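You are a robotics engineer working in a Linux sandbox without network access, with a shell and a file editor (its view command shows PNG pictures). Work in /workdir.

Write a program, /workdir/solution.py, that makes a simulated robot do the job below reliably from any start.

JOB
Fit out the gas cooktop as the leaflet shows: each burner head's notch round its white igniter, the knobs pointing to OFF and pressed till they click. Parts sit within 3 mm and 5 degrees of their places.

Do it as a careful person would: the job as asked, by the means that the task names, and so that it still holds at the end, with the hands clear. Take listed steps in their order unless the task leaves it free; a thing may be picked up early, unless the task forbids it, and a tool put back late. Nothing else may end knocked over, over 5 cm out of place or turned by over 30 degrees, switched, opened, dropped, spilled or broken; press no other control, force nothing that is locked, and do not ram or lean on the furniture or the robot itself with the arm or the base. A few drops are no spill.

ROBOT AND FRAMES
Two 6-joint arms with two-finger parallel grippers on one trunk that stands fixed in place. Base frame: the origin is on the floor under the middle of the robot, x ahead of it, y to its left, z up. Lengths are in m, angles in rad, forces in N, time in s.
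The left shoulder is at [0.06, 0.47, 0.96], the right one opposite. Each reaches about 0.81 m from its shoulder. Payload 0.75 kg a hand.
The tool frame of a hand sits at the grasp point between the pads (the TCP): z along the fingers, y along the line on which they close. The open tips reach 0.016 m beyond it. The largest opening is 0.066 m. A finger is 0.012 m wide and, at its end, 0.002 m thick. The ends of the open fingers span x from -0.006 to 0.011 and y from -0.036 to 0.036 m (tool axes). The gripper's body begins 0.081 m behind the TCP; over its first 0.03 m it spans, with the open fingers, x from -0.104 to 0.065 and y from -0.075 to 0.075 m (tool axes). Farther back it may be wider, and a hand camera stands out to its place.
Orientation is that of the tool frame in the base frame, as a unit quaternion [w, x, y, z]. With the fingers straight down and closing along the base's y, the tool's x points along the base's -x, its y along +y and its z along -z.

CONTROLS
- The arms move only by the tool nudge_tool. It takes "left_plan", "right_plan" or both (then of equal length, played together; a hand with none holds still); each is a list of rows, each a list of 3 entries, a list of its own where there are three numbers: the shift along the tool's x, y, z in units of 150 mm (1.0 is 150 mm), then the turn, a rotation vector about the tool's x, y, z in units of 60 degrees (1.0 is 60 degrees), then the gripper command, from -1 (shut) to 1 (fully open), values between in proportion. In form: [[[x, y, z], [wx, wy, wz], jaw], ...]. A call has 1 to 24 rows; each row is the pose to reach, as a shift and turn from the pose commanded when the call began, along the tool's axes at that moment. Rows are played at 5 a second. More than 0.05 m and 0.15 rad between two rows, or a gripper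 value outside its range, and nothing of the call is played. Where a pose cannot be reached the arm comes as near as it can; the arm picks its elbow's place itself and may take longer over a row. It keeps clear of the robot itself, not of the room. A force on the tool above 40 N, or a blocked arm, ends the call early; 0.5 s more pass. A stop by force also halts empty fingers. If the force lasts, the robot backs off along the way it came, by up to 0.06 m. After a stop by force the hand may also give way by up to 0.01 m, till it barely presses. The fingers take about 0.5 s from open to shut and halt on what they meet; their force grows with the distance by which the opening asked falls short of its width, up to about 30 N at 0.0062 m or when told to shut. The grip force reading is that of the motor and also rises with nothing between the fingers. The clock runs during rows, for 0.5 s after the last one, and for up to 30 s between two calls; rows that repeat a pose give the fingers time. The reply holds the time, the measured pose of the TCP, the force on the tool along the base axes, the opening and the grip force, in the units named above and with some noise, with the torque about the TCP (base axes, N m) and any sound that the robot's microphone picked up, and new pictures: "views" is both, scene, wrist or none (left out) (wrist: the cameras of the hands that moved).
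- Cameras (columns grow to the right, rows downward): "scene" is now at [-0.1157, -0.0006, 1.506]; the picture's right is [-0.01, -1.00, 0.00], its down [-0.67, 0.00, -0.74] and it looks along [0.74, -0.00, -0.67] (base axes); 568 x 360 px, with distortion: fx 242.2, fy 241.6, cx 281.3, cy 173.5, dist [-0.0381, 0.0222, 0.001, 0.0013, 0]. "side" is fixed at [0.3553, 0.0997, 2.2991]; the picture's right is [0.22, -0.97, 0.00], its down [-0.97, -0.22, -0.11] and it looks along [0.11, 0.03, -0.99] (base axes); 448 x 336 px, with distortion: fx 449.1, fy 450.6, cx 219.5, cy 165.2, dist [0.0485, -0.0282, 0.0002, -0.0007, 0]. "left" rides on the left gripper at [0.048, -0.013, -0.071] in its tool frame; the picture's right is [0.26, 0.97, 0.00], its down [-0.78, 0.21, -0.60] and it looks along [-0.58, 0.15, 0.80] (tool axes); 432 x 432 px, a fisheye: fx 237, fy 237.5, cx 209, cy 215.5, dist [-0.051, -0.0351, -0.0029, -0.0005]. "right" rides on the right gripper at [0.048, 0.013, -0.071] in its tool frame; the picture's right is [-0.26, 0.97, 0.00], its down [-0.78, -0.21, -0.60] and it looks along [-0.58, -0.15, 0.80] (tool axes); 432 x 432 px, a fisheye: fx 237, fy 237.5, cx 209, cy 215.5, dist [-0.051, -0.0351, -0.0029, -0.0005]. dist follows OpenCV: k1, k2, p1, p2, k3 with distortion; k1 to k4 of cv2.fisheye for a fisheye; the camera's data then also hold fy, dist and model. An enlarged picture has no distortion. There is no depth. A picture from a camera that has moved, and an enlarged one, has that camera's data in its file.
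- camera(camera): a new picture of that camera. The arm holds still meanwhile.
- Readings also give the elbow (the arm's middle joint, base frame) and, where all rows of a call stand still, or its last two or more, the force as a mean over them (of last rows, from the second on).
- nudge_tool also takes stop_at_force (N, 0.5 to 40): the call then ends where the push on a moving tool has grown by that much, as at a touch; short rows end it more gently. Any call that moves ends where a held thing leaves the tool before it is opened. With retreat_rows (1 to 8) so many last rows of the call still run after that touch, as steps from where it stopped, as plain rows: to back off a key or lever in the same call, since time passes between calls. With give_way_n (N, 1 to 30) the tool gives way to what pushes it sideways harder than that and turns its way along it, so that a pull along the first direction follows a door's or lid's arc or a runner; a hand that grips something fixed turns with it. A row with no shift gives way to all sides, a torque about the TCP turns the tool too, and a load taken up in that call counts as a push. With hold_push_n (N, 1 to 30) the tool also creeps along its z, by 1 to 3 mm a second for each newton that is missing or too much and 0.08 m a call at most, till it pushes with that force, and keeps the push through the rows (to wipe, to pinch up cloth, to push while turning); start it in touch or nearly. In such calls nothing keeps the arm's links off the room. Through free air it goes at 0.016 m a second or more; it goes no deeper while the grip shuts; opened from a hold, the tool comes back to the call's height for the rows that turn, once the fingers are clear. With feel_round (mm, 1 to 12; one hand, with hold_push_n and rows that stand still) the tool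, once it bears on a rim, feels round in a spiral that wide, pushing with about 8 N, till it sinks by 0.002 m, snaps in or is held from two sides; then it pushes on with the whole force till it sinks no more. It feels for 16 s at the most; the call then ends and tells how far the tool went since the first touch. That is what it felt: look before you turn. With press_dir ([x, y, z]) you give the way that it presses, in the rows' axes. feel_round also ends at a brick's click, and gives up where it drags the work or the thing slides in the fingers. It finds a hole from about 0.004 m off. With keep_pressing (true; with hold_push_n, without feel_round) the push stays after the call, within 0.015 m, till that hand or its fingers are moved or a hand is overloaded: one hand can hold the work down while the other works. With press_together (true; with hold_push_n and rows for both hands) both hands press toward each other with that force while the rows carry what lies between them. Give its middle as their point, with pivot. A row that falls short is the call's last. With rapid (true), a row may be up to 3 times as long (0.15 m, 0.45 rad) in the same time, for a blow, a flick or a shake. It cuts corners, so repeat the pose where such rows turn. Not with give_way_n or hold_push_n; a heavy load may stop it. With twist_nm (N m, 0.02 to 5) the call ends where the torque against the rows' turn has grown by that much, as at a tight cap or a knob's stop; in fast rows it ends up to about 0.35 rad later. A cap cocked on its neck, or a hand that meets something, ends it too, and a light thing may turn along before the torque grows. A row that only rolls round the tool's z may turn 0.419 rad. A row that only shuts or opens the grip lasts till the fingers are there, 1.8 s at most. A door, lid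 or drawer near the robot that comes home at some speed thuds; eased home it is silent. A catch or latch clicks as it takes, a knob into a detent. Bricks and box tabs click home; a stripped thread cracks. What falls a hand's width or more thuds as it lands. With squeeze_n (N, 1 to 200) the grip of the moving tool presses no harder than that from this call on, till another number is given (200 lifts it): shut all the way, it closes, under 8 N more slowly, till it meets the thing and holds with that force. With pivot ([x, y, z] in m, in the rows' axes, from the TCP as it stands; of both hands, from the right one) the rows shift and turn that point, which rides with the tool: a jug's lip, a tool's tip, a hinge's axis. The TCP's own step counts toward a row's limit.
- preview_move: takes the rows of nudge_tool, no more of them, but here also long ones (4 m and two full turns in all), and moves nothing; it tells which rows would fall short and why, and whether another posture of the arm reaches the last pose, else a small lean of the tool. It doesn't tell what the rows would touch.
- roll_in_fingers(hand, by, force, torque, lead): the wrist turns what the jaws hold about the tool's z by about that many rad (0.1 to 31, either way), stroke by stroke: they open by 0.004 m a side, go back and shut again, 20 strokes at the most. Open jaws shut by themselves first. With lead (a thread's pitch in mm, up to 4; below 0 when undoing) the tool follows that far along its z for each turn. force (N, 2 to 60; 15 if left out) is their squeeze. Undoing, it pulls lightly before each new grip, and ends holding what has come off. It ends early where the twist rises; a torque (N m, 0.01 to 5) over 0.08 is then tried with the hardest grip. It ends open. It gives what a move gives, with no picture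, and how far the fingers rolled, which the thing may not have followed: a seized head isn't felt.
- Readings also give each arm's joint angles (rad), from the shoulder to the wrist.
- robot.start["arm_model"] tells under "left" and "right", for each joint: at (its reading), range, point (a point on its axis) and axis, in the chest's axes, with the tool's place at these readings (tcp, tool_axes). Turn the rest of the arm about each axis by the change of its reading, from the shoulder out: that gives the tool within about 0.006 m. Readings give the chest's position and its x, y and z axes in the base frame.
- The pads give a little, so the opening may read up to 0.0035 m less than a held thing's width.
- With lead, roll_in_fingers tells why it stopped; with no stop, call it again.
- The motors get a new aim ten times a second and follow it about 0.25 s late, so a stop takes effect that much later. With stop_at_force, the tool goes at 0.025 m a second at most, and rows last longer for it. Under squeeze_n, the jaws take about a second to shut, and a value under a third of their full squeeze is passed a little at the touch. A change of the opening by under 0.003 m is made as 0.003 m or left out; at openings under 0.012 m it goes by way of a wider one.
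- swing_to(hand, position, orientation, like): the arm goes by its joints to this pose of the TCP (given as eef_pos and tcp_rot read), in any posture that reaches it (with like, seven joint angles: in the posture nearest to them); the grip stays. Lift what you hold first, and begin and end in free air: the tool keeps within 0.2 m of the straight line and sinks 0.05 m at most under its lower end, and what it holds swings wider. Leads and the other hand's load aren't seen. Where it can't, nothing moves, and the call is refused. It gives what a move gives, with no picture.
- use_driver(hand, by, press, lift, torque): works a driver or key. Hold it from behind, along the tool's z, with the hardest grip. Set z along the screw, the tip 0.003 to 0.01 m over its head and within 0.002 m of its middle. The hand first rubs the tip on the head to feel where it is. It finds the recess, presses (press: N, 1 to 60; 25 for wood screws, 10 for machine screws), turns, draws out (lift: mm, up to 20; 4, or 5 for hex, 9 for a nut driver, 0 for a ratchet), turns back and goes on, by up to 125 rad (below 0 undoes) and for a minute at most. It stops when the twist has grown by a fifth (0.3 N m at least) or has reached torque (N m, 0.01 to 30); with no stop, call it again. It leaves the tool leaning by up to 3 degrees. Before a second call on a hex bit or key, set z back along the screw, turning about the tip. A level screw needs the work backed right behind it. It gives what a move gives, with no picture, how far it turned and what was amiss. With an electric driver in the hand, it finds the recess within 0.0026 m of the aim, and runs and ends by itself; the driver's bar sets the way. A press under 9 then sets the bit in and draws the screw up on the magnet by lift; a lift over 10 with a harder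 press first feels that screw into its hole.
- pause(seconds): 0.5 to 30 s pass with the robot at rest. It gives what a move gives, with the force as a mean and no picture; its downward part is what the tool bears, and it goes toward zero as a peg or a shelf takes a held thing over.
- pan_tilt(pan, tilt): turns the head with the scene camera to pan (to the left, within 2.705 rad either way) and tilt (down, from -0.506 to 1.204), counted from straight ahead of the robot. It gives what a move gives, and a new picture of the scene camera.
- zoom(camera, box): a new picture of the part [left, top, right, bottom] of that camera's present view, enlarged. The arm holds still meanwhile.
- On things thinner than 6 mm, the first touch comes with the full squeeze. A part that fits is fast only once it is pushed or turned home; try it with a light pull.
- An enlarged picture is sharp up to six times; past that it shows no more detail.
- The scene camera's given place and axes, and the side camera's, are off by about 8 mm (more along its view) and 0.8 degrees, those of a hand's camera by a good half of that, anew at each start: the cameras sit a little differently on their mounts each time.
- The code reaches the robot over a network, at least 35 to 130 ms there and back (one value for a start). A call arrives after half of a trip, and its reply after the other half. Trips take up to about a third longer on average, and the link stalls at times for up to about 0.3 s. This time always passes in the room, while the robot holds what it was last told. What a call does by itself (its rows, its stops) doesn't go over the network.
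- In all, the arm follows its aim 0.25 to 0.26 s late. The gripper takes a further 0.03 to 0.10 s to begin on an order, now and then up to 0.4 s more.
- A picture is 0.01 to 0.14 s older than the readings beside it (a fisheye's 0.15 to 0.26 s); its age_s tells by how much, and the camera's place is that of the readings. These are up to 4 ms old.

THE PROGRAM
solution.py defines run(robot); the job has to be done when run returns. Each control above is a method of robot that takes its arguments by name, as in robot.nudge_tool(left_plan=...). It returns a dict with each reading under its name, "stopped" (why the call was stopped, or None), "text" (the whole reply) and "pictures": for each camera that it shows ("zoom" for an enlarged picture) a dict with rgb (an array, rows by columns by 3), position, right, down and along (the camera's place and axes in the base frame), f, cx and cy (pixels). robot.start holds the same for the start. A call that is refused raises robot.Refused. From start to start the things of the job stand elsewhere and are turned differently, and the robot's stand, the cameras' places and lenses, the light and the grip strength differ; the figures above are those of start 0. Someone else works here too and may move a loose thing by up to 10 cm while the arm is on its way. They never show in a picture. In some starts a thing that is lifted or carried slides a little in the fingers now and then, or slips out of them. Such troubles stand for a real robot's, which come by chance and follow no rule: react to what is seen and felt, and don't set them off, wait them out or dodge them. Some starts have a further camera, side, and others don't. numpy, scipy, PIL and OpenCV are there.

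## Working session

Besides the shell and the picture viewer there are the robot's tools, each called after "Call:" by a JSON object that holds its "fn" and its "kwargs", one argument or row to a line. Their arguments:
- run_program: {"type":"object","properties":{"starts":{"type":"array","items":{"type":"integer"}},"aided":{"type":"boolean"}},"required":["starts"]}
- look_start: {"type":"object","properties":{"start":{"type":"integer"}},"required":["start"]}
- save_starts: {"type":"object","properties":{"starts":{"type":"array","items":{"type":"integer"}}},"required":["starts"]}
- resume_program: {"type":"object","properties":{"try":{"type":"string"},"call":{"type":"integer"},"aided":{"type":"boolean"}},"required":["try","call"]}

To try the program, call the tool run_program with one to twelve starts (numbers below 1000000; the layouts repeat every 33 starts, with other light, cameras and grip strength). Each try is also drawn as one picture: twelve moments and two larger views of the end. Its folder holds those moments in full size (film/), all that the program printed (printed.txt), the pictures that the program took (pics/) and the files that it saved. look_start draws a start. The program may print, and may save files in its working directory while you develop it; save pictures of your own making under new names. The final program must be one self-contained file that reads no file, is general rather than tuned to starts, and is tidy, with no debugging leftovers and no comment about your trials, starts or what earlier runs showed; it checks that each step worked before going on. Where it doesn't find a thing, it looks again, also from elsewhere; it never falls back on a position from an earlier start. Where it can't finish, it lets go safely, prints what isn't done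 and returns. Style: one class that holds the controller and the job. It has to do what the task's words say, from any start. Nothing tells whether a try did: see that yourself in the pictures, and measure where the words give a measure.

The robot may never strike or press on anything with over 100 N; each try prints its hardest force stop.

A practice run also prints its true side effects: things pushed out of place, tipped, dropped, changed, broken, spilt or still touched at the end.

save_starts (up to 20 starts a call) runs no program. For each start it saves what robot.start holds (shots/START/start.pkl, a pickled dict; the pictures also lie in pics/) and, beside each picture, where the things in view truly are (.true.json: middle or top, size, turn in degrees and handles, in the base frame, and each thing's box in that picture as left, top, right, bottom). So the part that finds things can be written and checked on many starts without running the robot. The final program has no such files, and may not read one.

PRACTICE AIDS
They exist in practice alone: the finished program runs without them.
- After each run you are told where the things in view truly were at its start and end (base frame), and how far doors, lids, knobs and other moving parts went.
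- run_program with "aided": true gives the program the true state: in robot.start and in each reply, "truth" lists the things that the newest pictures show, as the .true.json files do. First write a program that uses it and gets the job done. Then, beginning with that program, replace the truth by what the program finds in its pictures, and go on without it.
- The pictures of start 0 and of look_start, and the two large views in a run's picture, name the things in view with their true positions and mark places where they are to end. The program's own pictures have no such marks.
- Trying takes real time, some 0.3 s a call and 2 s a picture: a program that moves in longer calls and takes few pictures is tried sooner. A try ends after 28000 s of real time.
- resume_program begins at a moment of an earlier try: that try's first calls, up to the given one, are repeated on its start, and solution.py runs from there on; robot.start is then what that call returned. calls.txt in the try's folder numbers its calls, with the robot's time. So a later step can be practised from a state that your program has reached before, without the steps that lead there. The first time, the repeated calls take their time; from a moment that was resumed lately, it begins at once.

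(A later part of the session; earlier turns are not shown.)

```bash
cd /workdir; cat src/h_job.py dev/t_b.py dev/t_harness.py dev/build.py dev/guard.py dev/lg.sh; cat dev/off.py
```

```text
    # ------------------------------------------------------------ sliding the cooktop

    def slid(self, point, way):
        """The cooktop's pose after a point of it has been drawn or pushed along a way; off centre, it turns too."""
        lever = np.cross(point - self.hob[:3, 3], way)[2] / norm(way) / 0.175
        share = 1 / (1 + lever ** 2)
        return nudged(self.hob, np.r_[share * way, 0, 0, share * norm(way) * lever / 0.175])

    def shortfall(self, part, hob):
        """By how much the cooktop stands too far off for a part; the knobs have to be within reach over the grates."""
        parts = [part] + self.parts[-2:] * (part.shape is GRATE)
        return max(distance_of('left', (hob @ other.place)[:3, 3]) for other in parts) - part.shape.reach

    def plan_tow(self, part):
        """Where to take hold of the cooktop and which way to draw it: by the farthest stem within easy reach,
        else by the small burner."""
        stems = sorted(self.hob @ shift(*np.transpose(STEMS) * MM), key=lambda T: -distance_of('left', T[:3, 3]))
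        places = stems + [self.hob @ shift(*np.array(BURNERS['small']) * MM)]
        for place, handle, most in zip(places, (STEM_HANDLE, STEM_HANDLE, BURNER_HANDLE), (0.11, 0.045, 0.07)):
            point = place[:3, 3]
            for way in np.outer(np.arange(0.012, most, 0.003), toward_shoulder('left', point)):
                if self.shortfall(part, self.slid(point, way)) < -0.006 - max(0, part.shape.reach - 0.71):
                    break
            costs = self.rate('left', handle, np.array([place, shift(*way) @ place]), self.maps_without(None)).sum(0)
            if distance_of('left', point) < 0.705 and np.isfinite(costs.min()):
                return point, way, handle, inv(self.hob) @ place @ handle.holds[np.argmin(costs)]
        raise Setback('the cooktop is out of reach')

    def tow(self, part):
        """Draws the cooktop near enough for a part, after setting aside what lies in its way."""
        hand, (point, way, handle, hold) = 'left', self.plan_tow(part)
        swept = [(COOKTOP.solids, self.slid(point, share * way)) for share in (0.5, 1)]
        for other in self.parts:
            if other.pose is not None and not other.fitted and other.shape.radius < 0.05:
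                if self.clearance(self.height_map(0.002, other, False, swept), other.pose, other.shape.sole) < -0.035:
                    move = self.plan(other, swept)
                    if np.isfinite(move.cost):
                        return self.carry_out(move)
        self.park('right')
        self.travel(hand, within_reach(hand, shift(z=0.045) @ self.hob @ hold), handle.opening)
        self.locate_hob(self.hand_view(hand))
        self.settle(hand, self.hob @ hold, finger_tips(handle.opening), 0.0015, 0.025)
        self.shut_on(hand, 'cooktop', handle.width, 200)
        self.glide(hand, way * (1 + 0.005 / norm(way)), 0.003)
        self.relax(hand)
        return self.start_over()

    def push_back(self):
        """Pushes the cooktop by its near wall to about where it stood."""
        hand, way = 'left', gap(self.hob_home, self.hob)[:3] * [1, 1, 0]
        direction, rim, pushes = way / norm(way), COOKTOP.edges[:, :3], []
        wanted = apply(shift(*-0.02 * direction) @ self.hob_home, rim)
        for side, lean, length in grid(span(0.2, 0.02), [12 * DEG, 20 * DEG], np.arange(0.01, 0.2, 0.005)):
            point = (self.hob @ shift(-0.135 * np.sign(self.hob[0, 0]), side, -0.024))[:3, 3]
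            start = shift(*point - 0.025 * direction) @ aim(np.arctan2(way[1], way[0]), lean) @ shift(z=-0.016)
            miss = norm(apply(self.slid(point, length * direction), rim) - wanted, axis=1).max()
            pushes.append((miss - min(joint_room(inverse(hand, start)), 0) - 0.01 * lean, start, length))
        _, start, length = min(pushes, key=lambda push: push[0])
        self.park('right')
        self.travel(hand, shift(z=0.08) @ start, 0.0)
        self.glide(hand, np.array([0, 0, -0.08]), 0.01)
        self.glide(hand, (length + 0.027) * direction, 0.003)
        self.glide(hand, -0.03 * direction)
        self.start_over()

    # ------------------------------------------------------------ the job

    def still_holding(self):
        hand, shape = self.held.hand, self.held.part.shape
        self.set_jaw(hand, 0.0)
        return self.opening(hand) > shape.width - 0.005 and self.locate_held(self.hand_view(hand)).support > 0.3

    def start_over(self):
        """Puts back what is in the fingers, takes both arms out of the way and looks at everything anew."""
        if self.held and self.still_holding():
            self.rise(self.held.hand, 0.03)
            self.lay_down(self.held.part.origin)
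        self.held = None
        for hand in HANDS:
            if not self.parked[hand]:
                self.set_jaw(hand, min(self.opening(hand) + 0.016, MAX_OPENING), squeeze_n=200)
                self.rise(hand, 0.06)
                self.swing_home(hand)
        self.survey()

    def advance(self):
        """Makes the next move; tells whether there was one to make."""
        part = self.next_part()
        if part is None:
            if norm(gap(self.hob, self.hob_home)[:2]) < 0.04:
                return False
            self.push_back()
        elif part.pose is None:
            raise Setback(f'the {part.shape.name} is not to be seen')
        elif not self.held and self.shortfall(part, self.hob) > 0:
            self.tow(part)
        else:
            self.carry_out(self.plan(part))
        return True
def run(robot):
    s=Dev(robot); notes=[]
    try:
        if not s.resume():
            for h in HANDS: s.swing_home(h)
            s.survey(); s.calibrate(); s.mark('calibrated')
        setbacks=0; lost=False
        for k in range(45):
            if setbacks>4: break
            try:
                if lost: s.start_over(); lost=False
                if not s.advance(): break
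                s.mark()
            except Setback as e:
                setbacks+=1; lost=True; s.mark('setback'); log('SETBACK',e); notes.append('%d %s'%(s.n,str(e)[:50]))
        for h in HANDS: s.park(h)
        s.scene_view()
        log('END',[s.true_error(p) for p in s.parts])
    except Exception as e: traceback.print_exc(file=LOG); notes.append('EXC '+repr(e)[:80])
    print(sum(p.fitted for p in s.parts),notes)


import pickle, time, os, sys, traceback
np.set_printoptions(precision=1, suppress=True, linewidth=200)
LOG=open('log.txt','w',buffering=1)
def log(*a): print(*a,file=LOG)
SHAPES={s.name:s for s,_ in STEPS}
def fmt(v): return '[%s | %s]'%(' '.join('%.1f'%x for x in v[:3]*1e3),' '.join('%.1f'%x for x in v[3:]/DEG))
class Dev(CooktopFitter):
    n=0; npic=0; truth=None
    def call(s,control,**kw):
        r=CooktopFitter.call(s,control,**kw); s.n+=1
        if r.get('truth'):
            s.truth=r['truth']
            for t in s.truth:
                if t['name']=='gas cooktop': s.known={'hob':t}
        if r.get('stopped'): log(s.n,'STOP',r['stopped'])
        extra=[l for l in r.get('text','').split('\n') if l and 'joints allow' not in l and not l.startswith(('left_','right_','clock','chest','head pan','truth'))]
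        if extra and control not in('camera','zoom','pan_tilt'): log(s.n,'TEXT',' / '.join(extra)[:300])
        return r
    def state(s):
        d=dict(vars(s)); d.pop('robot'); d['reading']={k:v for k,v in s.reading.items() if k!='pictures'}
        d['parts']=[dict(vars(p),shape=p.shape.name) for p in s.parts]; d['held']=s.held and dict(vars(s.held),part=[i for i,p in enumerate(s.parts) if p is s.held.part][0])
        return d
    def restore(s,d):
        vars(s).update(d); s.leaflet=d['leaflet'] if 'leaflet' in d else flat(*s.hob[:3,3],0); s.parts=[Record(**dict(p,shape=SHAPES[p['shape']])) for p in d['parts']]
        for p,(_,(x,y,z,yaw)) in zip(s.parts,STEPS): p.place=flat(x*MM,y*MM,z*MM,yaw*DEG)
        if s.hob_home is None: s.hob_home=s.hob
        s.held=d['held'] and Record(**dict(d['held'],part=s.parts[d['held']['part']]))
    def mark(s,name=''):
        pickle.dump(s.state(),open(f'state_{s.n}.pkl','wb')); log('=== MARK',s.n,name,'t',s.reading['clock'],'cpu',round(time.process_time()))
    def resume(s):
        if s.robot.start['clock']<1: return False
        import glob
        st=s.robot.start; key=lambda r: np.r_[r['left_eef_pos'],r['right_eef_pos'],r['left_joint angles'],r['right_joint angles'],r['clock']*1e-3]
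        fs=sorted(glob.glob('/workdir/runs/*/state_*.pkl'),reverse=True); log('start',st['clock'],st['left_eef_pos'],len(fs),os.getcwd())
        ds=[pickle.load(open(f,'rb')) for f in fs]; e=[norm(key(d['reading'])-key(st)) for d in ds]; i=int(np.argmin(e))
        s.restore(ds[i]); s.target=ds[i].get('target',{h:s.tool(h) for h in HANDS}); s.n=int(fs[i].split('_')[-1][:-4]); log('resumed',fs[i],e[i]); return True
    def hand_view(s,hand,picture=None,reading=None):
        if picture is None:
            picture=s.call('camera',camera=hand)['pictures'][hand]
            pickle.dump((hand,picture,s.state()),open(f'view_{s.n}.pkl','wb'))
        v=CooktopFitter.hand_view(s,hand,picture,reading); v.rgb=picture['rgb']; v.n=s.n; v.im=np.array(v.rgb,np.uint8).copy(); return v
    def draw(s,v,shape,T,col,E=None):
        E=visible_edges(v,shape,T) if E is None else E
        for u in project(v,apply(T,E[:,:3])): cv2.circle(v.im,(int(u[0]*16),int(u[1]*16)),9,col,-1,cv2.LINE_AA,4)
        cv2.imwrite(f'fit_{v.n:04d}.png',v.im[...,::-1])
    def locate_hob(s,v):
        H=s.hob; f=CooktopFitter.locate_hob(s,v); log(s.n,' hob',fmt(untwist(inv(H)@f.pose)),'sup %.2f %d'%(f.support,f.count)); s.draw(v,COOKTOP,f.pose,(0,255,0),s.hob_edges(v,f.pose)); return f
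    def locate_part(s,v,part,expected,*a,**k):
        f=CooktopFitter.locate_part(s,v,part,expected,*a,**k); log(s.n,' part',part.shape.name,fmt(gap(f.pose,expected)),'sup %.2f %d'%(f.support,f.count)); s.draw(v,part.shape,f.pose,(255,0,255)); return f
    def locate_held(s,v):
        g=s.held.grip; f=CooktopFitter.locate_held(s,v); log(s.n,' held',fmt(gap(inv(v.tool)@f.pose,g)),'sup %.2f %d'%(f.support,f.count),'tilt %.1f'%(tilt_of(f.pose)/DEG),'op',s.opening(s.held.hand)); s.draw(v,s.held.part.shape,f.pose,(255,0,255)); return f
    def miss(s,hand,T,points):
        e=CooktopFitter.miss(s,hand,T,points); log(s.n,'   miss',e[np.argmax(norm(e,axis=1))]*1e3,'F',s.reading[hand+'_wrist_force']); return e
    def scene_view(s):
        v=CooktopFitter.scene_view(s); pickle.dump((v,s.state()),open(f'scene_{s.n}.pkl','wb')); return v

    def rel(s,goal,tag=''):
        f=s.look_at_load(True); hand=s.held.hand
        log(s.n,'  >>',tag,'part vs goal',fmt(gap(s.tool(hand)@s.held.grip,s.hob@goal)),'cmd-read',fmt(gap(s.command[hand],s.read_pose(hand))),'F',s.reading[hand+'_wrist_force'])
    def zoomat(s,h,point,half,name):
        v=CooktopFitter.hand_view(s,h); u=project(v,point); box=[int(u[0]-half),int(u[1]-half),int(u[0]+half),int(u[1]+half)]
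        r=s.call('zoom',camera=h,box=box); p=r['pictures']['zoom']; cv2.imwrite(name+'.png',np.array(p['rgb'])[...,::-1])
        base=camera_pose(s.call('camera',camera=h)['pictures'][h]); pose=v.pose@inv(base)@camera_pose(p)
        pickle.dump((p,pose,s.state()),open(name+'.pkl','wb'))

    known={}
    def true_error(s,part):
        """Truth: the part against its place, in the cooktop's axes."""
        if not s.truth: return None
        hob=s.known.get('hob'); name=part.shape.name
        ts=[t for t in s.truth if name in t['name'] and not (name=='knob' and 'bezel' in t['name'])]
        if not ts or not hob: return None
        H=flat(*hob['centre'][:2],0.786,(hob['yaw']+90)*DEG); G=H@part.place
        t=min(ts,key=lambda t:norm(np.array(t['centre'])-G[:3,3])); e=(np.array(t['centre'])-G[:3,3]-[0,0,t['size'][2]/2])@H[:3,:3]
        dy=wrap((t['yaw']-hob['yaw'])*DEG,part.shape.period)/DEG if part.shape.period else 0
        return '(%.1f %.1f %.1f tilt %s yaw %.0f)'%(*(e*1e3),t['tilt'],dy)
    def carry_out(s,b):
        log('PLAN',[i for i,p in enumerate(s.parts) if p is b.part][0],b.part.shape.name,b.hand,'lean %.0f cost %.1f'%(np.arccos(-b.hold[2,2])/DEG,b.cost),b.action.__name__,b.part.pose[:3,3]*1e3,b.target[:3,3]*1e3); CooktopFitter.carry_out(s,b)
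    def plan_tow(s,p):
        r=CooktopFitter.plan_tow(s,p); log('PLAN tow',r[0]*1e3,r[1]*1e3); return r
    def survey(s):
        H=s.hob; CooktopFitter.survey(s); log(s.n,'SURVEY',H is not None and fmt(gap(s.hob,H)),'missing',[p.shape.name for p in s.parts if p.pose is None])
    def lift(s,m):
        CooktopFitter.lift(s,m); log(s.n,'LIFTED grip vs plan',fmt(gap(s.held.grip,inv(m.hold))))
    def inspect(s,hand,part,goal):
        e=CooktopFitter.inspect(s,hand,part,goal); log(s.n,'INSPECT',part.shape.name,'ok' if e else 'BAD',fmt(s.error),'TRUE',s.true_error(part)); return e
    def insert(s,goal,aside):
        e=CooktopFitter.insert(s,goal,aside); log(s.n,'INSERT',s.held.part.shape.name,e,fmt(untwist(inv(s.hob@goal)@s.load_pose())),'TRUE',s.true_error(s.held.part)); return e
    def lower(s,target,beyond):
        h=s.held.hand; a=gap(s.tool(h)@s.held.grip,target); r=CooktopFitter.lower(s,target,beyond)
        log(s.n,' lower',fmt(a),'->',fmt(gap(s.tool(h)@s.held.grip,target)),'F',r[h+'_wrist_force']); return r
    def relax(s,h):
        a=s.tool(h); F=s.reading[h+'_wrist_force']; CooktopFitter.relax(s,h); log(s.n,' relax',F,'->',s.reading[h+'_wrist_force'],fmt(gap(s.tool(h),a)))
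import glob,sys
src=''.join(open(f).read() for f in sorted(glob.glob('/workdir/src/*.py')))
if len(sys.argv)>1:
    src+='\nWATCH=%s\n'%(sys.argv[2] if len(sys.argv)>2 else 900)+open('/workdir/dev/guard.py').read()+open('/workdir/dev/t_harness.py').read()+open(f'/workdir/dev/t_{sys.argv[1]}.py').read()
compile(src,'s','exec'); open('/workdir/solution.py','w').write(src); print(src.count('\n'),'lines')
import faulthandler, sys
faulthandler.dump_traceback_later(WATCH, exit=True, file=sys.__stderr__)
sed 's/\(miss.*\) F \[.*/\1/' $1/log.txt | awk '/miss \[/{sub(/.*miss /,""); gsub(/  +/," "); printf "%s",$0; next}{print " " $0}'
import sys,glob,json,time,pickle,os,PIL.Image as I
src=''.join(open(f).read() for f in sorted(glob.glob('/workdir/src/*.py')))
exec(src)
np.set_printoptions(precision=2, suppress=True, linewidth=200)
SHAPES={s.name:s for s,_ in STEPS}
def fmt(v): return '[%s | %s]'%(' '.join('%.1f'%x for x in v[:3]*1e3),' '.join('%.1f'%x for x in v[3:]/DEG))
def mk(d):
    c=CooktopFitter.__new__(CooktopFitter); vars(c).update(d); c.parts=[Record(**dict(p,shape=SHAPES[p['shape']])) for p in d['parts']]
    c.leaflet=d['leaflet'] if 'leaflet' in d else flat(*c.hob[:3,3],0)
    c.held=d['held'] and Record(**dict(d['held'],part=c.parts[d['held']['part']])); return c
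def loadview(path):
    hand,pic,d=pickle.load(open(path,'rb')); c=mk(d); v=c.hand_view(hand,pic); v.rgb=np.array(pic['rgb'],np.uint8); v.hand=hand; v.truth=d['reading'].get('truth'); return c,v
def show(ims,cols,name='m'):
    h=max(i.shape[0] for i in ims); w=max(i.shape[1] for i in ims); W=np.zeros((h*((len(ims)+cols-1)//cols),w*cols,3),np.uint8)
    for k,i in enumerate(ims): W[k//cols*h:k//cols*h+i.shape[0],k%cols*w:k%cols*w+i.shape[1]]=i if i.ndim==3 else i[...,None]
    I.fromarray(W).save(f'/workdir/pics/{name}.png')
def crop(v,centre,half,k,layers=(),gamma=0.7):
    x0,y0=int(centre[0]-half),int(centre[1]-half)
    im=cv2.warpAffine(v.rgb,np.array([[k,0,-x0*k],[0,k,-y0*k]],float),(int(2*half*k),)*2,flags=cv2.INTER_CUBIC)
    im=(255*(im/255.)**gamma).astype(np.uint8)
    for P,col in layers:
        for u in (project(v,P)-[x0,y0])*k: cv2.circle(im,(int(u[0]*16),int(u[1]*16)),14,col,-1,cv2.LINE_AA,4)
    return im
```

```bash
cd /workdir; for s in 3 4; do echo "#### $s"; sh dev/lg.sh runs/036_start$s | tail -60 | cut -c1-220; done
```

```text
#### 3
 126 INSPECT large burner head ok [-0.0 0.2 0.2 | -0.1 -0.0 0.1] TRUE (-0.2 0.0 0.0 tilt 0 yaw 1)
 === MARK 126  t 219.6 cpu 31
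 PLAN 3 small burner head left lean 35 cost 8.0 seat [330.1 449.6 739.3] [589.6   6.8 791.4]
 129  part small burner head [-0.5 -0.1 0.5 | -0.0 0.0 0.8] sup 0.90 190
[-1.6 -1.8 1. ][-0.2 -0.6 1.5] 132  part small burner head [-0.0 0.1 -0.4 | -0.0 0.0 -0.1] sup 0.90 179
[-1.2 -1.8 1.2][-1. -0.1 1.1] 137  held [-0.3 -0.1 -0.2 | 0.0 0.0 -0.4] sup 0.91 155 tilt 0.5 op 0.0488
 137 LIFTED grip vs plan [-0.2 -0.1 0.2 | 0.2 -0.0 -0.1]
 140  held [0.3 -0.0 -0.2 | 0.0 0.3 0.3] sup 0.87 148 tilt 0.8 op 0.0488
 140  hob [0.1 -0.7 0.9 | 0.1 0.0 0.1] sup 0.93 73
[-1.2 0.8 -2.3] 142  held [0.1 -0.0 -0.1 | 0.0 0.1 -0.0] sup 0.85 144 tilt 0.4 op 0.0488
 142  hob [0.2 0.4 -0.2 | -0.0 -0.0 -0.1] sup 0.94 73
[-0.6 1.4 -4.8][-0.2 0. -0.8] 145  lower [-0.2 0.0 12.8 | -0.1 0.2 0.0] -> [-0.0 0.2 0.7 | -0.1 0.3 0.0] F [-9.9, 9.7, 6.4]
 145 INSERT small burner head True [0.1 -0.2 0.7 | 0.1 -0.3 0.0] TRUE (1.7 -0.0 0.0 tilt 0 yaw 0)
 146  relax [-9.9, 9.7, 6.4] -> [-9.5, 6.8, 0.1] [-0.1 0.0 0.1 | 0.1 -0.1 -0.1]
 150  hob [0.5 -0.0 0.9 | -0.0 -0.1 -0.1] sup 0.94 111
 150  part small burner head [-0.4 0.1 0.1 | 0.5 0.4 -0.5] sup 0.88 185
 150 INSPECT small burner head ok [0.4 -0.1 0.1 | -0.4 -0.4 -0.5] TRUE (1.7 -0.0 0.0 tilt 0 yaw 0)
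 === MARK 150  t 255.6 cpu 32
 PLAN 4 large burner cap left lean 17 cost 2.4 seat [354.4 293.8 739. ] [622.7 240.1 809.4]
 153  part large burner cap [-0.9 3.8 -2.5 | 0.1 -0.1 0.0] sup 0.78 69
[ 0.2 -1.1 1.6] 155  part large burner cap [-0.4 0.4 -0.5 | 0.2 -0.1 0.0] sup 0.72 63
[ 0.4 -0.6 2.6] 159  held [-0.6 1.0 -2.3 | 0.4 -0.4 -0.5] sup 0.62 45 tilt 0.5 op 0.0587
 159 LIFTED grip vs plan [-0.8 1.0 -0.1 | -0.1 -0.5 -0.2]
 162  held [0.2 -0.6 0.4 | -1.0 0.4 1.2] sup 0.61 44 tilt 1.4 op 0.0587
 162  hob [-0.4 0.1 0.1 | 0.0 0.1 0.1] sup 0.92 28
[ 0.7 1.4 -2.6] 164  held [0.3 -0.3 -0.6 | -0.3 0.6 0.4] sup 0.72 51 tilt 0.7 op 0.0587
 164  hob [-0.2 -0.4 -0.3 | -0.0 -0.1 -0.3] sup 0.97 16
[-0.1 1.4 -2.4][-1.2 -0.6 -1.7][-2.9 0.6 -5. ][ 1. -1.3 2.1][0.8 0.8 0. ][-1.9 0.9 -2.7][-0.2 -0.7 0.6] 172  lower [-0.2 -0.7 10.6 | -0.1 -0.3 0.0] -> [1.6 -1.5 3.4 | -0.2 -0.5 0.1] F [1.2, 0.1, 5.3]
 173 INSERT large burner cap True [1.4 2.4 3.0 | 0.8 -0.1 -0.2] TRUE (-0.0 -1.0 4.0 tilt 1 yaw 0)
 174  relax [1.1, 0.0, 7.9] -> [-6.9, 3.2, -1.8] [-0.3 0.1 0.2 | 0.2 0.1 -0.1]
 178  hob [-0.1 0.0 0.5 | 0.0 0.1 0.2] sup 0.93 61
 178  part large burner cap [0.6 -1.0 0.7 | -0.6 1.2 -0.0] sup 0.82 73
 178 INSPECT large burner cap ok [0.9 0.7 0.7 | -1.2 -0.7 -0.0] TRUE (-0.0 -1.0 -0.0 tilt 0 yaw 0)
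 === MARK 178  t 296.6 cpu 33
 PLAN 5 small burner cap left lean 35 cost 6.1 seat [372.3  47.8 739.1] [589.6   6.2 809.4]
 180  part small burner cap [2.0 1.6 -1.4 | 0.1 -0.0 -0.0] sup 0.76 69
[-0.1 0.4 1.6] 182  part small burner cap [0.3 0.5 0.3 | -0.0 -0.1 -0.0] sup 0.65 58
[ 0. -0. 1.3] 186  held [-0.5 0.5 -1.0 | 0.1 0.2 -0.2] sup 0.62 42 tilt 0.6 op 0.0492
 186 LIFTED grip vs plan [0.3 0.5 -0.4 | -0.2 0.4 0.1]
 187 STOP stopped in row 8 (left hand): the held thing left the tool; the commanded pose is now the measured one
 187 TEXT stopped in row 8 (left hand): the held thing left the tool; the commanded pose is now the measured one
 === MARK 187 setback t 310.8 cpu 33
 SETBACK stopped in row 8 (left hand): the held thing left the tool; the commanded pose is now the measured one
 195 SURVEY [-0.3 0.1 0.0 | 0.0 0.0 -0.1] missing []
 PLAN 5 small burner cap left lean 18 cost inf seat [849.7 178.4 739.4] [589.2   6.3 809.4]
 === MARK 195 setback t 317.0 cpu 50
 SETBACK the small burner cap is out of reach
 199 SURVEY [-0.0 0.0 0.0 | 0.0 0.0 0.0] missing []
 PLAN 5 small burner cap left lean 18 cost inf seat [849.5 178.3 739.4] [589.2   6.3 809.4]
 === MARK 199 setback t 317.0 cpu 63
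 SETBACK the small burner cap is out of reach
 203 SURVEY [-0.0 0.0 0.0 | 0.0 0.0 0.0] missing []
 PLAN 5 small burner cap left lean 18 cost inf seat [849.5 178.3 739.4] [589.2   6.3 809.4]
 === MARK 203 setback t 317.0 cpu 77
 SETBACK the small burner cap is out of reach
 207 SURVEY [0.0 0.0 0.0 | 0.0 0.0 -0.0] missing []
 PLAN 5 small burner cap left lean 18 cost inf seat [849.4 178.3 739.4] [589.2   6.3 809.4]
 === MARK 207 setback t 317.0 cpu 91
 SETBACK the small burner cap is out of reach
 END ['(0.8 0.2 0.0 tilt 0 yaw 0)', '(1.6 1.0 0.0 tilt 0 yaw 0)', '(-0.2 0.0 0.0 tilt 0 yaw 0)', '(1.7 -0.0 0.0 tilt 0 yaw 0)', '(-0.0 -1.0 -0.0 tilt 0 yaw 0)', '(-157.0 -13.2 -24.0 tilt 0 yaw 0)', '(64.1 275.7 -46.5 til
#### 4
 213  held [1.9 0.4 -3.9 | 0.1 -7.6 0.0] sup 0.69 45 tilt 7.2 op 0.0496
 213  hob [-0.0 0.1 0.6 | -0.1 0.1 0.0] sup 0.97 77
[ 0.3 1.7 -2.3] 215  held [-0.2 -0.1 -0.5 | -0.4 -2.0 -0.2] sup 0.70 44 tilt 1.8 op 0.0496
 215  hob [0.1 0.0 -0.5 | -0.1 0.0 -0.0] sup 0.98 87
[0.5 0.5 1.4][ 0.3 0. -0.4] 218  lower [-1.2 0.5 9.6 | -0.1 0.3 -0.1] -> [-1.6 0.2 5.8 | -0.1 0.0 -0.1] F [1.7, -0.3, 9.4]
 219 INSERT small burner cap False [-0.4 1.0 4.9 | -0.0 0.1 -0.1] TRUE (4.9 -0.6 6.0 tilt 16 yaw 0)
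 220  relax [-3.5, 3.3, 11.0] -> [-1.9, -0.1, -2.4] [-0.2 0.0 -0.0 | -0.0 -0.0 -0.0]
 223  held [0.7 0.6 -0.2 | -0.1 -13.8 -0.1] sup 0.84 42 tilt 13.0 op 0.0493
 223  hob [-0.3 -0.0 0.5 | -0.0 0.1 -0.0] sup 0.98 111
[ 4.7 -1.2 21. ] 225 STOP stopped in row 3 (left hand): the force on the tool passed its limit at 40 N (the readings are from after the stop); the commanded pose is now the measured one
 225 TEXT stops so far: 1, the hardest at 40 N / stopped in row 3 (left hand): the force on the tool passed its limit at 40 N (the readings are from after the stop); the commanded pose is now the measured one
 === MARK 225 setback t 367.0 cpu 37
 SETBACK stopped in row 3 (left hand): the force on the tool passed its limit at 40 N (the readings are from after the stop); the commanded pose is now the measured one
 226 TEXT stops so far: 1, the hardest at 40 N
 227  held [1.0 -0.3 0.4 | 0.1 -0.4 0.1] sup 0.89 45 tilt 3.6 op 0.049
 228 TEXT stops so far: 1, the hardest at 40 N
 229 TEXT stops so far: 1, the hardest at 40 N
 230  held [0.1 0.0 0.1 | -0.0 -0.0 -0.0] sup 0.79 40 tilt 2.3 op 0.049
 231 STOP stopped in row 6 (left hand): the force on the tool passed its limit at 40 N (the readings are from after the stop); the commanded pose is now the measured one
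 231 TEXT stops so far: 2, the hardest at 40 N / stopped in row 6 (left hand): the force on the tool passed its limit at 40 N (the readings are from after the stop); the commanded pose is now the measured one
 === MARK 231 setback t 374.4 cpu 37
 SETBACK stopped in row 6 (left hand): the force on the tool passed its limit at 40 N (the readings are from after the stop); the commanded pose is now the measured one
 232 TEXT stops so far: 2, the hardest at 40 N
 233  held [-0.1 -0.1 -0.1 | 0.0 -0.3 0.0] sup 0.78 39 tilt 4.0 op 0.049
 234 TEXT stops so far: 2, the hardest at 40 N
 235 TEXT stops so far: 2, the hardest at 40 N
 236  held [0.1 0.1 -0.0 | -0.0 0.0 -0.1] sup 0.90 45 tilt 2.2 op 0.049
 237 TEXT stops so far: 2, the hardest at 40 N
[ 2.5 -1.1 53. ] 238 TEXT stops so far: 2, the hardest at 40 N
[-5.9 2.7 35.4] 239 TEXT stops so far: 2, the hardest at 40 N
[-6.4 2.7 38.7] 240 TEXT stops so far: 2, the hardest at 40 N
[-5.6 1.6 44.5] 241 TEXT stops so far: 2, the hardest at 40 N
[-2.1 0.6 55.3] 242 TEXT stops so far: 2, the hardest at 40 N
[-5.1 1.6 60.2] 243 TEXT stops so far: 2, the hardest at 40 N
[-10.1 3.5 54.6] 244 TEXT stops so far: 2, the hardest at 40 N
[-9.1 2.9 43.5] 245 TEXT stops so far: 2, the hardest at 40 N
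[-7.9 2.7 47.8] 246 TEXT stops so far: 2, the hardest at 40 N
[-7.7 2.2 57.4] 247 TEXT stops so far: 2, the hardest at 40 N
 247  lower [-7.7 2.2 69.4 | -0.4 -1.1 -0.0] -> [7.6 -3.6 30.9 | -1.7 -3.9 -0.2] F [1.0, 0.7, -3.4]
 248 TEXT stops so far: 2, the hardest at 40 N
 248  relax [1.0, 0.7, -3.4] -> [0.3, 0.2, -7.0] [0.3 0.3 4.4 | -0.1 -0.2 0.0]
 249 TEXT stops so far: 2, the hardest at 40 N
 250 TEXT stops so far: 2, the hardest at 40 N
 251 TEXT stops so far: 2, the hardest at 40 N
 252 TEXT stops so far: 2, the hardest at 40 N
 253 TEXT stops so far: 2, the hardest at 40 N
 254 TEXT stops so far: 2, the hardest at 40 N
 258 SURVEY [-0.1 0.1 0.0 | 0.0 0.0 0.0] missing []
 PLAN 5 small burner cap left lean 18 cost inf seat [812.  295.6 740.7] [547.6 311.9 810.7]
 === MARK 258 setback t 412.2 cpu 57
 SETBACK the small burner cap is out of reach
 262 SURVEY [-0.1 -0.0 0.0 | 0.0 0.0 -0.0] missing []
 PLAN 5 small burner cap left lean 18 cost inf seat [812.  295.6 740.7] [547.5 311.9 810.7]
 === MARK 262 setback t 412.2 cpu 78
 SETBACK the small burner cap is out of reach
 266 SURVEY [-0.0 -0.0 0.0 | 0.0 0.0 0.0] missing []
 PLAN 5 small burner cap left lean 18 cost inf seat [811.9 295.6 740.7] [547.5 311.9 810.7]
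 === MARK 266 setback t 412.2 cpu 98
 SETBACK the small burner cap is out of reach
 END ['(-0.9 -0.5 0.0 tilt 0 yaw 0)', '(-0.0 1.5 0.0 tilt 0 yaw 0)', '(-0.9 -0.5 0.0 tilt 0 yaw 1)', '(3.9 -0.6 6.0 tilt 16 yaw 11)', '(179.6 -201.6 -70.0 tilt 0 yaw 0)', '(7.9 -2.6 5.0 tilt 16 yaw 0)', '(-120.2 330.7 -4
```

```bash
cd /workdir; ls runs/036_start3 | head -30; ls runs/036_start3/film
```

```text
calls.txt
film
film.png
fit_0034.png
fit_0036.png
fit_0040.png
fit_0042.png
fit_0044.png
fit_0053.png
fit_0055.png
fit_0057.png
fit_0061.png
fit_0063.png
fit_0065.png
fit_0075.png
fit_0078.png
fit_0081.png
fit_0085.png
fit_0088.png
fit_0090.png
fit_0098.png
fit_0103.png
fit_0105.png
fit_0113.png
fit_0116.png
fit_0118.png
fit_0126.png
fit_0129.png
fit_0132.png
fit_0137.png
00_0s.png
01_42s.png
02_62s.png
03_85s.png
04_102s.png
05_121s.png
06_146s.png
07_177s.png
08_210s.png
09_265s.png
10_312s.png
11_376s.png
```

```bash
cd /workdir; for s in 7 16; do echo "#### $s"; grep -E "PLAN|SETBACK|STOP|SURVEY|INSPECT|INSERT|MARK" runs/036_start$s/log.txt | cut -c1-170 | tail -75; done
```

```text
#### 7
7 SURVEY False missing []
=== MARK 32 calibrated t 82.2 cpu 29
PLAN 0 drip ring left lean 27 cost 1.7 seat [452.7 723.5 740.3] [612.  317.2 786. ]
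50 INSERT drip ring True [0.6 0.2 0.1 | 0.2 -0.2 -0.0] TRUE (1.2 0.6 1.0 tilt 1 yaw 0)
55 INSPECT drip ring ok [0.2 0.4 0.3 | -0.2 0.1 0.0] TRUE (1.2 0.6 0.0 tilt 0 yaw 0)
=== MARK 55  t 116.2 cpu 29
PLAN 1 drip ring right lean 27 cost 5.6 put_down [ 481.2 -308.8  740.5] [540.  10. 786.]
=== MARK 72  t 144.7 cpu 30
PLAN 1 drip ring left lean 27 cost 1.7 seat [540.  10. 786.] [622.2  80.9 786. ]
90 INSERT drip ring True [0.6 0.3 -0.1 | -0.1 0.0 -0.1] TRUE (1.9 0.3 0.0 tilt 0 yaw 0)
95 INSPECT drip ring ok [0.3 0.4 0.1 | 0.0 0.0 0.0] TRUE (1.9 0.3 0.0 tilt 0 yaw 0)
=== MARK 95  t 178.8 cpu 31
PLAN 2 large burner head left lean 9 cost 2.8 seat [365.8 -23.7 740. ] [611.4 318.  792. ]
115 INSERT large burner head True [-0.2 0.4 -0.3 | -0.1 -0.0 0.0] TRUE (0.2 -0.3 0.0 tilt 1 yaw 0)
120 INSPECT large burner head ok [-0.7 0.5 -0.4 | 0.9 0.6 0.2] TRUE (0.2 -0.3 0.0 tilt 0 yaw 0)
=== MARK 120  t 216.5 cpu 32
PLAN 3 small burner head left lean 30 cost 6.2 seat [368.4 484.3 740. ] [623.1  80.4 792. ]
142 INSERT small burner head False [-2.9 1.8 8.9 | 0.2 0.6 -0.1] TRUE (2.8 -0.8 9.0 tilt 3 yaw -1)
151 INSERT small burner head True [0.6 -0.9 1.3 | -0.1 0.3 -0.2] TRUE (-0.1 0.4 1.0 tilt 0 yaw 0)
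156 INSPECT small burner head ok [0.8 -0.4 -0.2 | 0.3 -0.1 -0.5] TRUE (0.9 0.3 0.0 tilt 0 yaw 0)
=== MARK 156  t 270.9 cpu 33
PLAN 4 large burner cap left lean 9 cost 1.8 seat [390.1 336.8 739.7] [611.1 317.  810. ]
176 INSERT large burner cap True [-0.7 0.9 3.0 | 0.2 0.2 -0.2] TRUE (0.2 -0.3 4.0 tilt 1 yaw 0)
181 INSPECT large burner cap ok [-0.0 -0.6 0.7 | 1.9 1.0 0.0] TRUE (0.3 0.7 -0.0 tilt 0 yaw 0)
=== MARK 181  t 312.3 cpu 33
PLAN 5 small burner cap left lean 30 cost 4.9 seat [391.3  67.5 739.7] [624.   81.1 810. ]
200 INSERT small burner cap True [2.5 0.3 1.8 | 0.3 -0.5 0.0] TRUE (1.8 -0.7 2.0 tilt 1 yaw 0)
205 INSPECT small burner cap ok [1.2 -0.1 0.4 | -0.7 0.3 -0.0] TRUE (1.8 -0.7 -0.0 tilt 0 yaw 0)
=== MARK 205  t 346.6 cpu 34
PLAN 6 grate left lean 17 cost 64.1 slide [741.5 629.5 739.9] [624.7 602.1 739.9]
=== MARK 217  t 366.6 cpu 34
PLAN 6 grate left lean 9 cost 1.5 seat [624.4 601.  736.8] [611.2 317.  786. ]
234 INSERT grate True [0.4 0.2 -0.7 | -0.0 0.2 0.0] TRUE (0.3 0.7 0.5 tilt 0 yaw 0)
239 INSPECT grate ok [0.4 0.6 -0.6 | 0.1 0.0 -0.0] TRUE (0.3 0.7 -0.5 tilt 0 yaw 0)
=== MARK 239  t 396.2 cpu 35
PLAN tow [492.5 148.7 786. ] [-26.5  19.7   0. ]
253 SURVEY [-18.4 9.6 0.0 | 0.0 0.0 -4.2] missing []
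=== MARK 253  t 416.1 cpu 52
PLAN 7 grate right lean 17 cost 99.1 slide [ 708.  -208.6  740. ] [ 652.3 -231.1  740. ]
=== MARK 265  t 452.1 cpu 53
PLAN 7 grate right lean 45 cost 37.3 pass_over [ 655.4 -231.5  741.7] [380.   0. 826.]
=== MARK 277  t 471.1 cpu 53
PLAN 7 grate left lean 35 cost 8.2 seat [378.6  -2.  824.8] [595.2  88.8 786. ]
303 INSERT grate True [0.0 0.6 0.0 | 0.2 0.1 -0.4] TRUE (0.1 -0.5 0.5 tilt 0 yaw 0)
308 INSPECT grate ok [-0.1 0.5 -0.7 | -0.0 0.0 -0.2] TRUE (0.1 -0.5 -0.5 tilt 0 yaw 0)
=== MARK 308  t 520.9 cpu 54
PLAN 8 bezel left lean 18 cost inf seat [857.1  33.2 740. ] [472.3 256.1 786. ]
=== MARK 308 setback t 520.9 cpu 55
SETBACK the bezel is out of reach
315 SURVEY [0.4 -0.1 0.0 | 0.0 0.0 0.2] missing []
PLAN 8 bezel left lean 18 cost inf seat [861.3  33.5 740. ] [472.5 255.6 786. ]
=== MARK 315 setback t 527.3 cpu 59
SETBACK the bezel is out of reach
319 SURVEY [-0.0 -0.0 0.0 | 0.0 0.0 0.0] missing []
PLAN 8 bezel left lean 18 cost inf seat [861.2  33.5 740. ] [472.5 255.6 786. ]
=== MARK 319 setback t 527.3 cpu 63
SETBACK the bezel is out of reach
323 SURVEY [-0.0 -0.0 0.0 | 0.0 0.0 -0.0] missing []
PLAN 8 bezel left lean 18 cost inf seat [861.2  33.4 740. ] [472.5 255.6 786. ]
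=== MARK 323 setback t 527.3 cpu 67
SETBACK the bezel is out of reach
327 SURVEY [-0.0 -0.0 0.0 | 0.0 0.0 0.0] missing []
PLAN 8 bezel left lean 18 cost inf seat [861.3  33.5 740. ] [472.4 255.6 786. ]
=== MARK 327 setback t 527.3 cpu 71
SETBACK the bezel is out of reach
#### 16
102 INSERT small burner head True [0.6 0.3 -0.3 | -0.1 0.1 0.1] TRUE (-0.1 0.4 0.0 tilt 0 yaw 1)
107 INSPECT small burner head ok [-0.2 -0.2 0.2 | -0.1 0.1 0.1] TRUE (-0.1 0.4 0.0 tilt 0 yaw 1)
=== MARK 107  t 199.0 cpu 35
PLAN tow [589.2 217.3 786.2] [-56.9  27.1   0. ]
PLAN 4 large burner cap left lean 0 cost 12.9 put_down [414.3 230.4 739.8] [460.  500.  740.2]
=== MARK 123  t 220.8 cpu 36
PLAN tow [589.2 217.3 786.2] [-56.9  27.1   0. ]
136 SURVEY [-41.9 23.5 0.0 | 0.0 0.0 7.5] missing []
=== MARK 136  t 240.5 cpu 55
PLAN 2 large burner head right lean 40 cost 7.2 seat [ 396.3 -106.9  740.3] [589.1   5.1 792.2]
156 INSERT large burner head False [2.3 0.9 8.7 | 0.6 -0.4 0.1] TRUE (-1.9 -0.8 10.0 tilt 2 yaw -1)
170 INSERT large burner head True [-0.6 -1.9 0.2 | 0.4 -0.0 -0.3] TRUE (1.5 0.4 1.0 tilt 0 yaw -1)
175 INSPECT large burner head ok [-0.8 -0.7 -0.1 | 0.1 -0.0 -0.7] TRUE (1.5 0.4 0.0 tilt 0 yaw -1)
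=== MARK 175  t 314.8 cpu 56
PLAN 5 small burner cap left lean 9 cost 1.7 seat [422.7  11.2 740. ] [532.1 234.8 810.2]
195 INSERT small burner cap False [1.2 -0.7 4.0 | -0.2 -0.3 0.0] TRUE (-1.5 1.1 -0.0 tilt 0 yaw 0)
204 INSERT small burner cap True [-0.6 0.5 0.9 | -0.3 -0.1 0.2] TRUE (-0.8 -0.1 -0.0 tilt 1 yaw 0)
209 INSPECT small burner cap ok [1.0 -1.5 -3.2 | -7.3 -4.7 0.0] TRUE (-0.8 -0.1 -0.0 tilt 0 yaw 0)
=== MARK 209  t 362.3 cpu 57
PLAN 4 large burner cap left lean 35 cost 6.0 seat [458.3 498.4 740. ] [589.7   4.9 810.2]
228 INSERT large burner cap True [-0.6 -0.9 0.4 | -0.2 -0.0 0.1] TRUE (1.3 -0.6 2.0 tilt 1 yaw 0)
233 INSPECT large burner cap ok [-0.4 -0.3 -0.1 | 0.1 0.6 -0.0] TRUE (1.5 0.4 -0.0 tilt 0 yaw 0)
=== MARK 233  t 395.9 cpu 58
PLAN tow [673.3 194.1 786.2] [-38.3  17.2   0. ]
PLAN 9 bezel left lean 0 cost 8.2 put_down [409.3 354.5 740.4] [480.  600.  740.2]
=== MARK 249  t 419.4 cpu 59
PLAN tow [673.3 194.1 786.2] [-38.3  17.2   0. ]
PLAN 10 knob left lean 0 cost 12.6 put_down [423.3  75.  740.1] [460.  490.  740.2]
=== MARK 268  t 456.5 cpu 59
PLAN tow [673.3 194.1 786.2] [-38.3  17.2   0. ]
PLAN 11 knob left lean 0 cost 8.0 put_down [398.8 137.6 740.1] [500.  530.  740.2]
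=== MARK 284  t 480.8 cpu 60
PLAN tow [673.3 194.1 786.2] [-38.3  17.2   0. ]
300 SURVEY [-30.1 7.7 0.0 | 0.0 0.0 6.6] missing []
=== MARK 300  t 505.3 cpu 78
PLAN tow [667.5 126.3 786.2] [-39.2  22.2   0. ]
=== MARK 305 setback t 533.3 cpu 78
SETBACK the fingers missed the cooktop
312 SURVEY [-0.2 0.0 0.0 | 0.0 0.0 0.1] missing []
PLAN tow [667.6 126.2 786.2] [-39.2  22.2   0. ]
327 SURVEY [-37.9 16.3 0.0 | 0.0 0.0 4.4] missing []
=== MARK 327  t 578.7 cpu 113
PLAN 7 grate left lean 30 cost 65.1 slide [780.5 495.8 739.9] [630.6 490.5 739.9]
=== MARK 342  t 621.5 cpu 113
PLAN 7 grate left lean 9 cost 1.5 seat [631.1 489.6 740.3] [445.6 244.9 786.2]
361 INSERT grate True [-0.4 -1.1 0.8 | -0.2 0.0 0.1] TRUE (-0.6 -0.7 1.5 tilt 1 yaw 0)
366 INSPECT grate ok [-0.7 0.9 -0.6 | 0.4 -0.0 -0.1] TRUE (-0.1 -2.0 -0.5 tilt 0 yaw 0)
=== MARK 366  t 653.8 cpu 114
PLAN 6 grate right lean 17 cost 98.6 slide [ 725.  -304.1  740.1] [ 652.3 -322.2  740.1]
=== MARK 379  t 676.5 cpu 115
PLAN 6 grate right lean 50 cost 14.5 seat [ 651.1 -322.2  738.3] [545.4  32.4 786.2]
397 INSERT grate True [0.3 -0.2 -1.0 | -0.3 0.1 0.3] TRUE (0.1 -0.9 0.5 tilt 0 yaw 0)
402 INSPECT grate ok [0.1 -0.8 -0.8 | 0.4 -0.1 0.3] TRUE (-0.8 -0.5 -0.5 tilt 0 yaw 0)
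=== MARK 402  t 710.0 cpu 116
PLAN 9 bezel left lean 9 cost 1.8 seat [477.8 599.1 740.3] [590.6 232.7 786.2]
422 INSERT bezel True [0.1 0.5 1.2 | -0.0 0.1 0.1] TRUE (-0.5 0.2 0.0 tilt 0 yaw 0)
427 INSPECT bezel ok [0.2 1.3 1.6 | -1.0 -2.0 -0.0] TRUE (-0.0 -1.1 0.0 tilt 0 yaw 0)
=== MARK 427  t 749.8 cpu 117
PLAN 8 bezel right lean 0 cost 10.7 put_down [ 397.4 -206.3  740.5] [330.  -80.  740.2]
=== MARK 445  t 778.6 cpu 118
PLAN 8 bezel left lean 30 cost 7.2 seat [330.  -80.  740.2] [630.6 150.3 786.2]
=== MARK 449 setback t 791.3 cpu 118
SETBACK the bezel is not where it was
456 SURVEY [-0.4 0.6 0.0 | 0.0 0.0 -0.0] missing []
PLAN 8 bezel left lean 18 cost inf seat [919.2 -32.2 740.2] [630.2 150.9 786.2]
=== MARK 456 setback t 797.6 cpu 121
SETBACK the bezel is out of reach
460 SURVEY [0.1 0.0 0.0 | 0.0 0.0 0.0] missing []
PLAN 8 bezel left lean 18 cost inf seat [904.6 -32.1 740.2] [630.2 150.9 786.2]
=== MARK 460 setback t 797.6 cpu 124
SETBACK the bezel is out of reach
464 SURVEY [0.0 0.0 0.0 | 0.0 0.0 -0.0] missing []
PLAN 8 bezel left lean 18 cost inf seat [919.3 -32.2 740.2] [630.2 150.9 786.2]
=== MARK 464 setback t 797.6 cpu 127
SETBACK the bezel is out of reach
```

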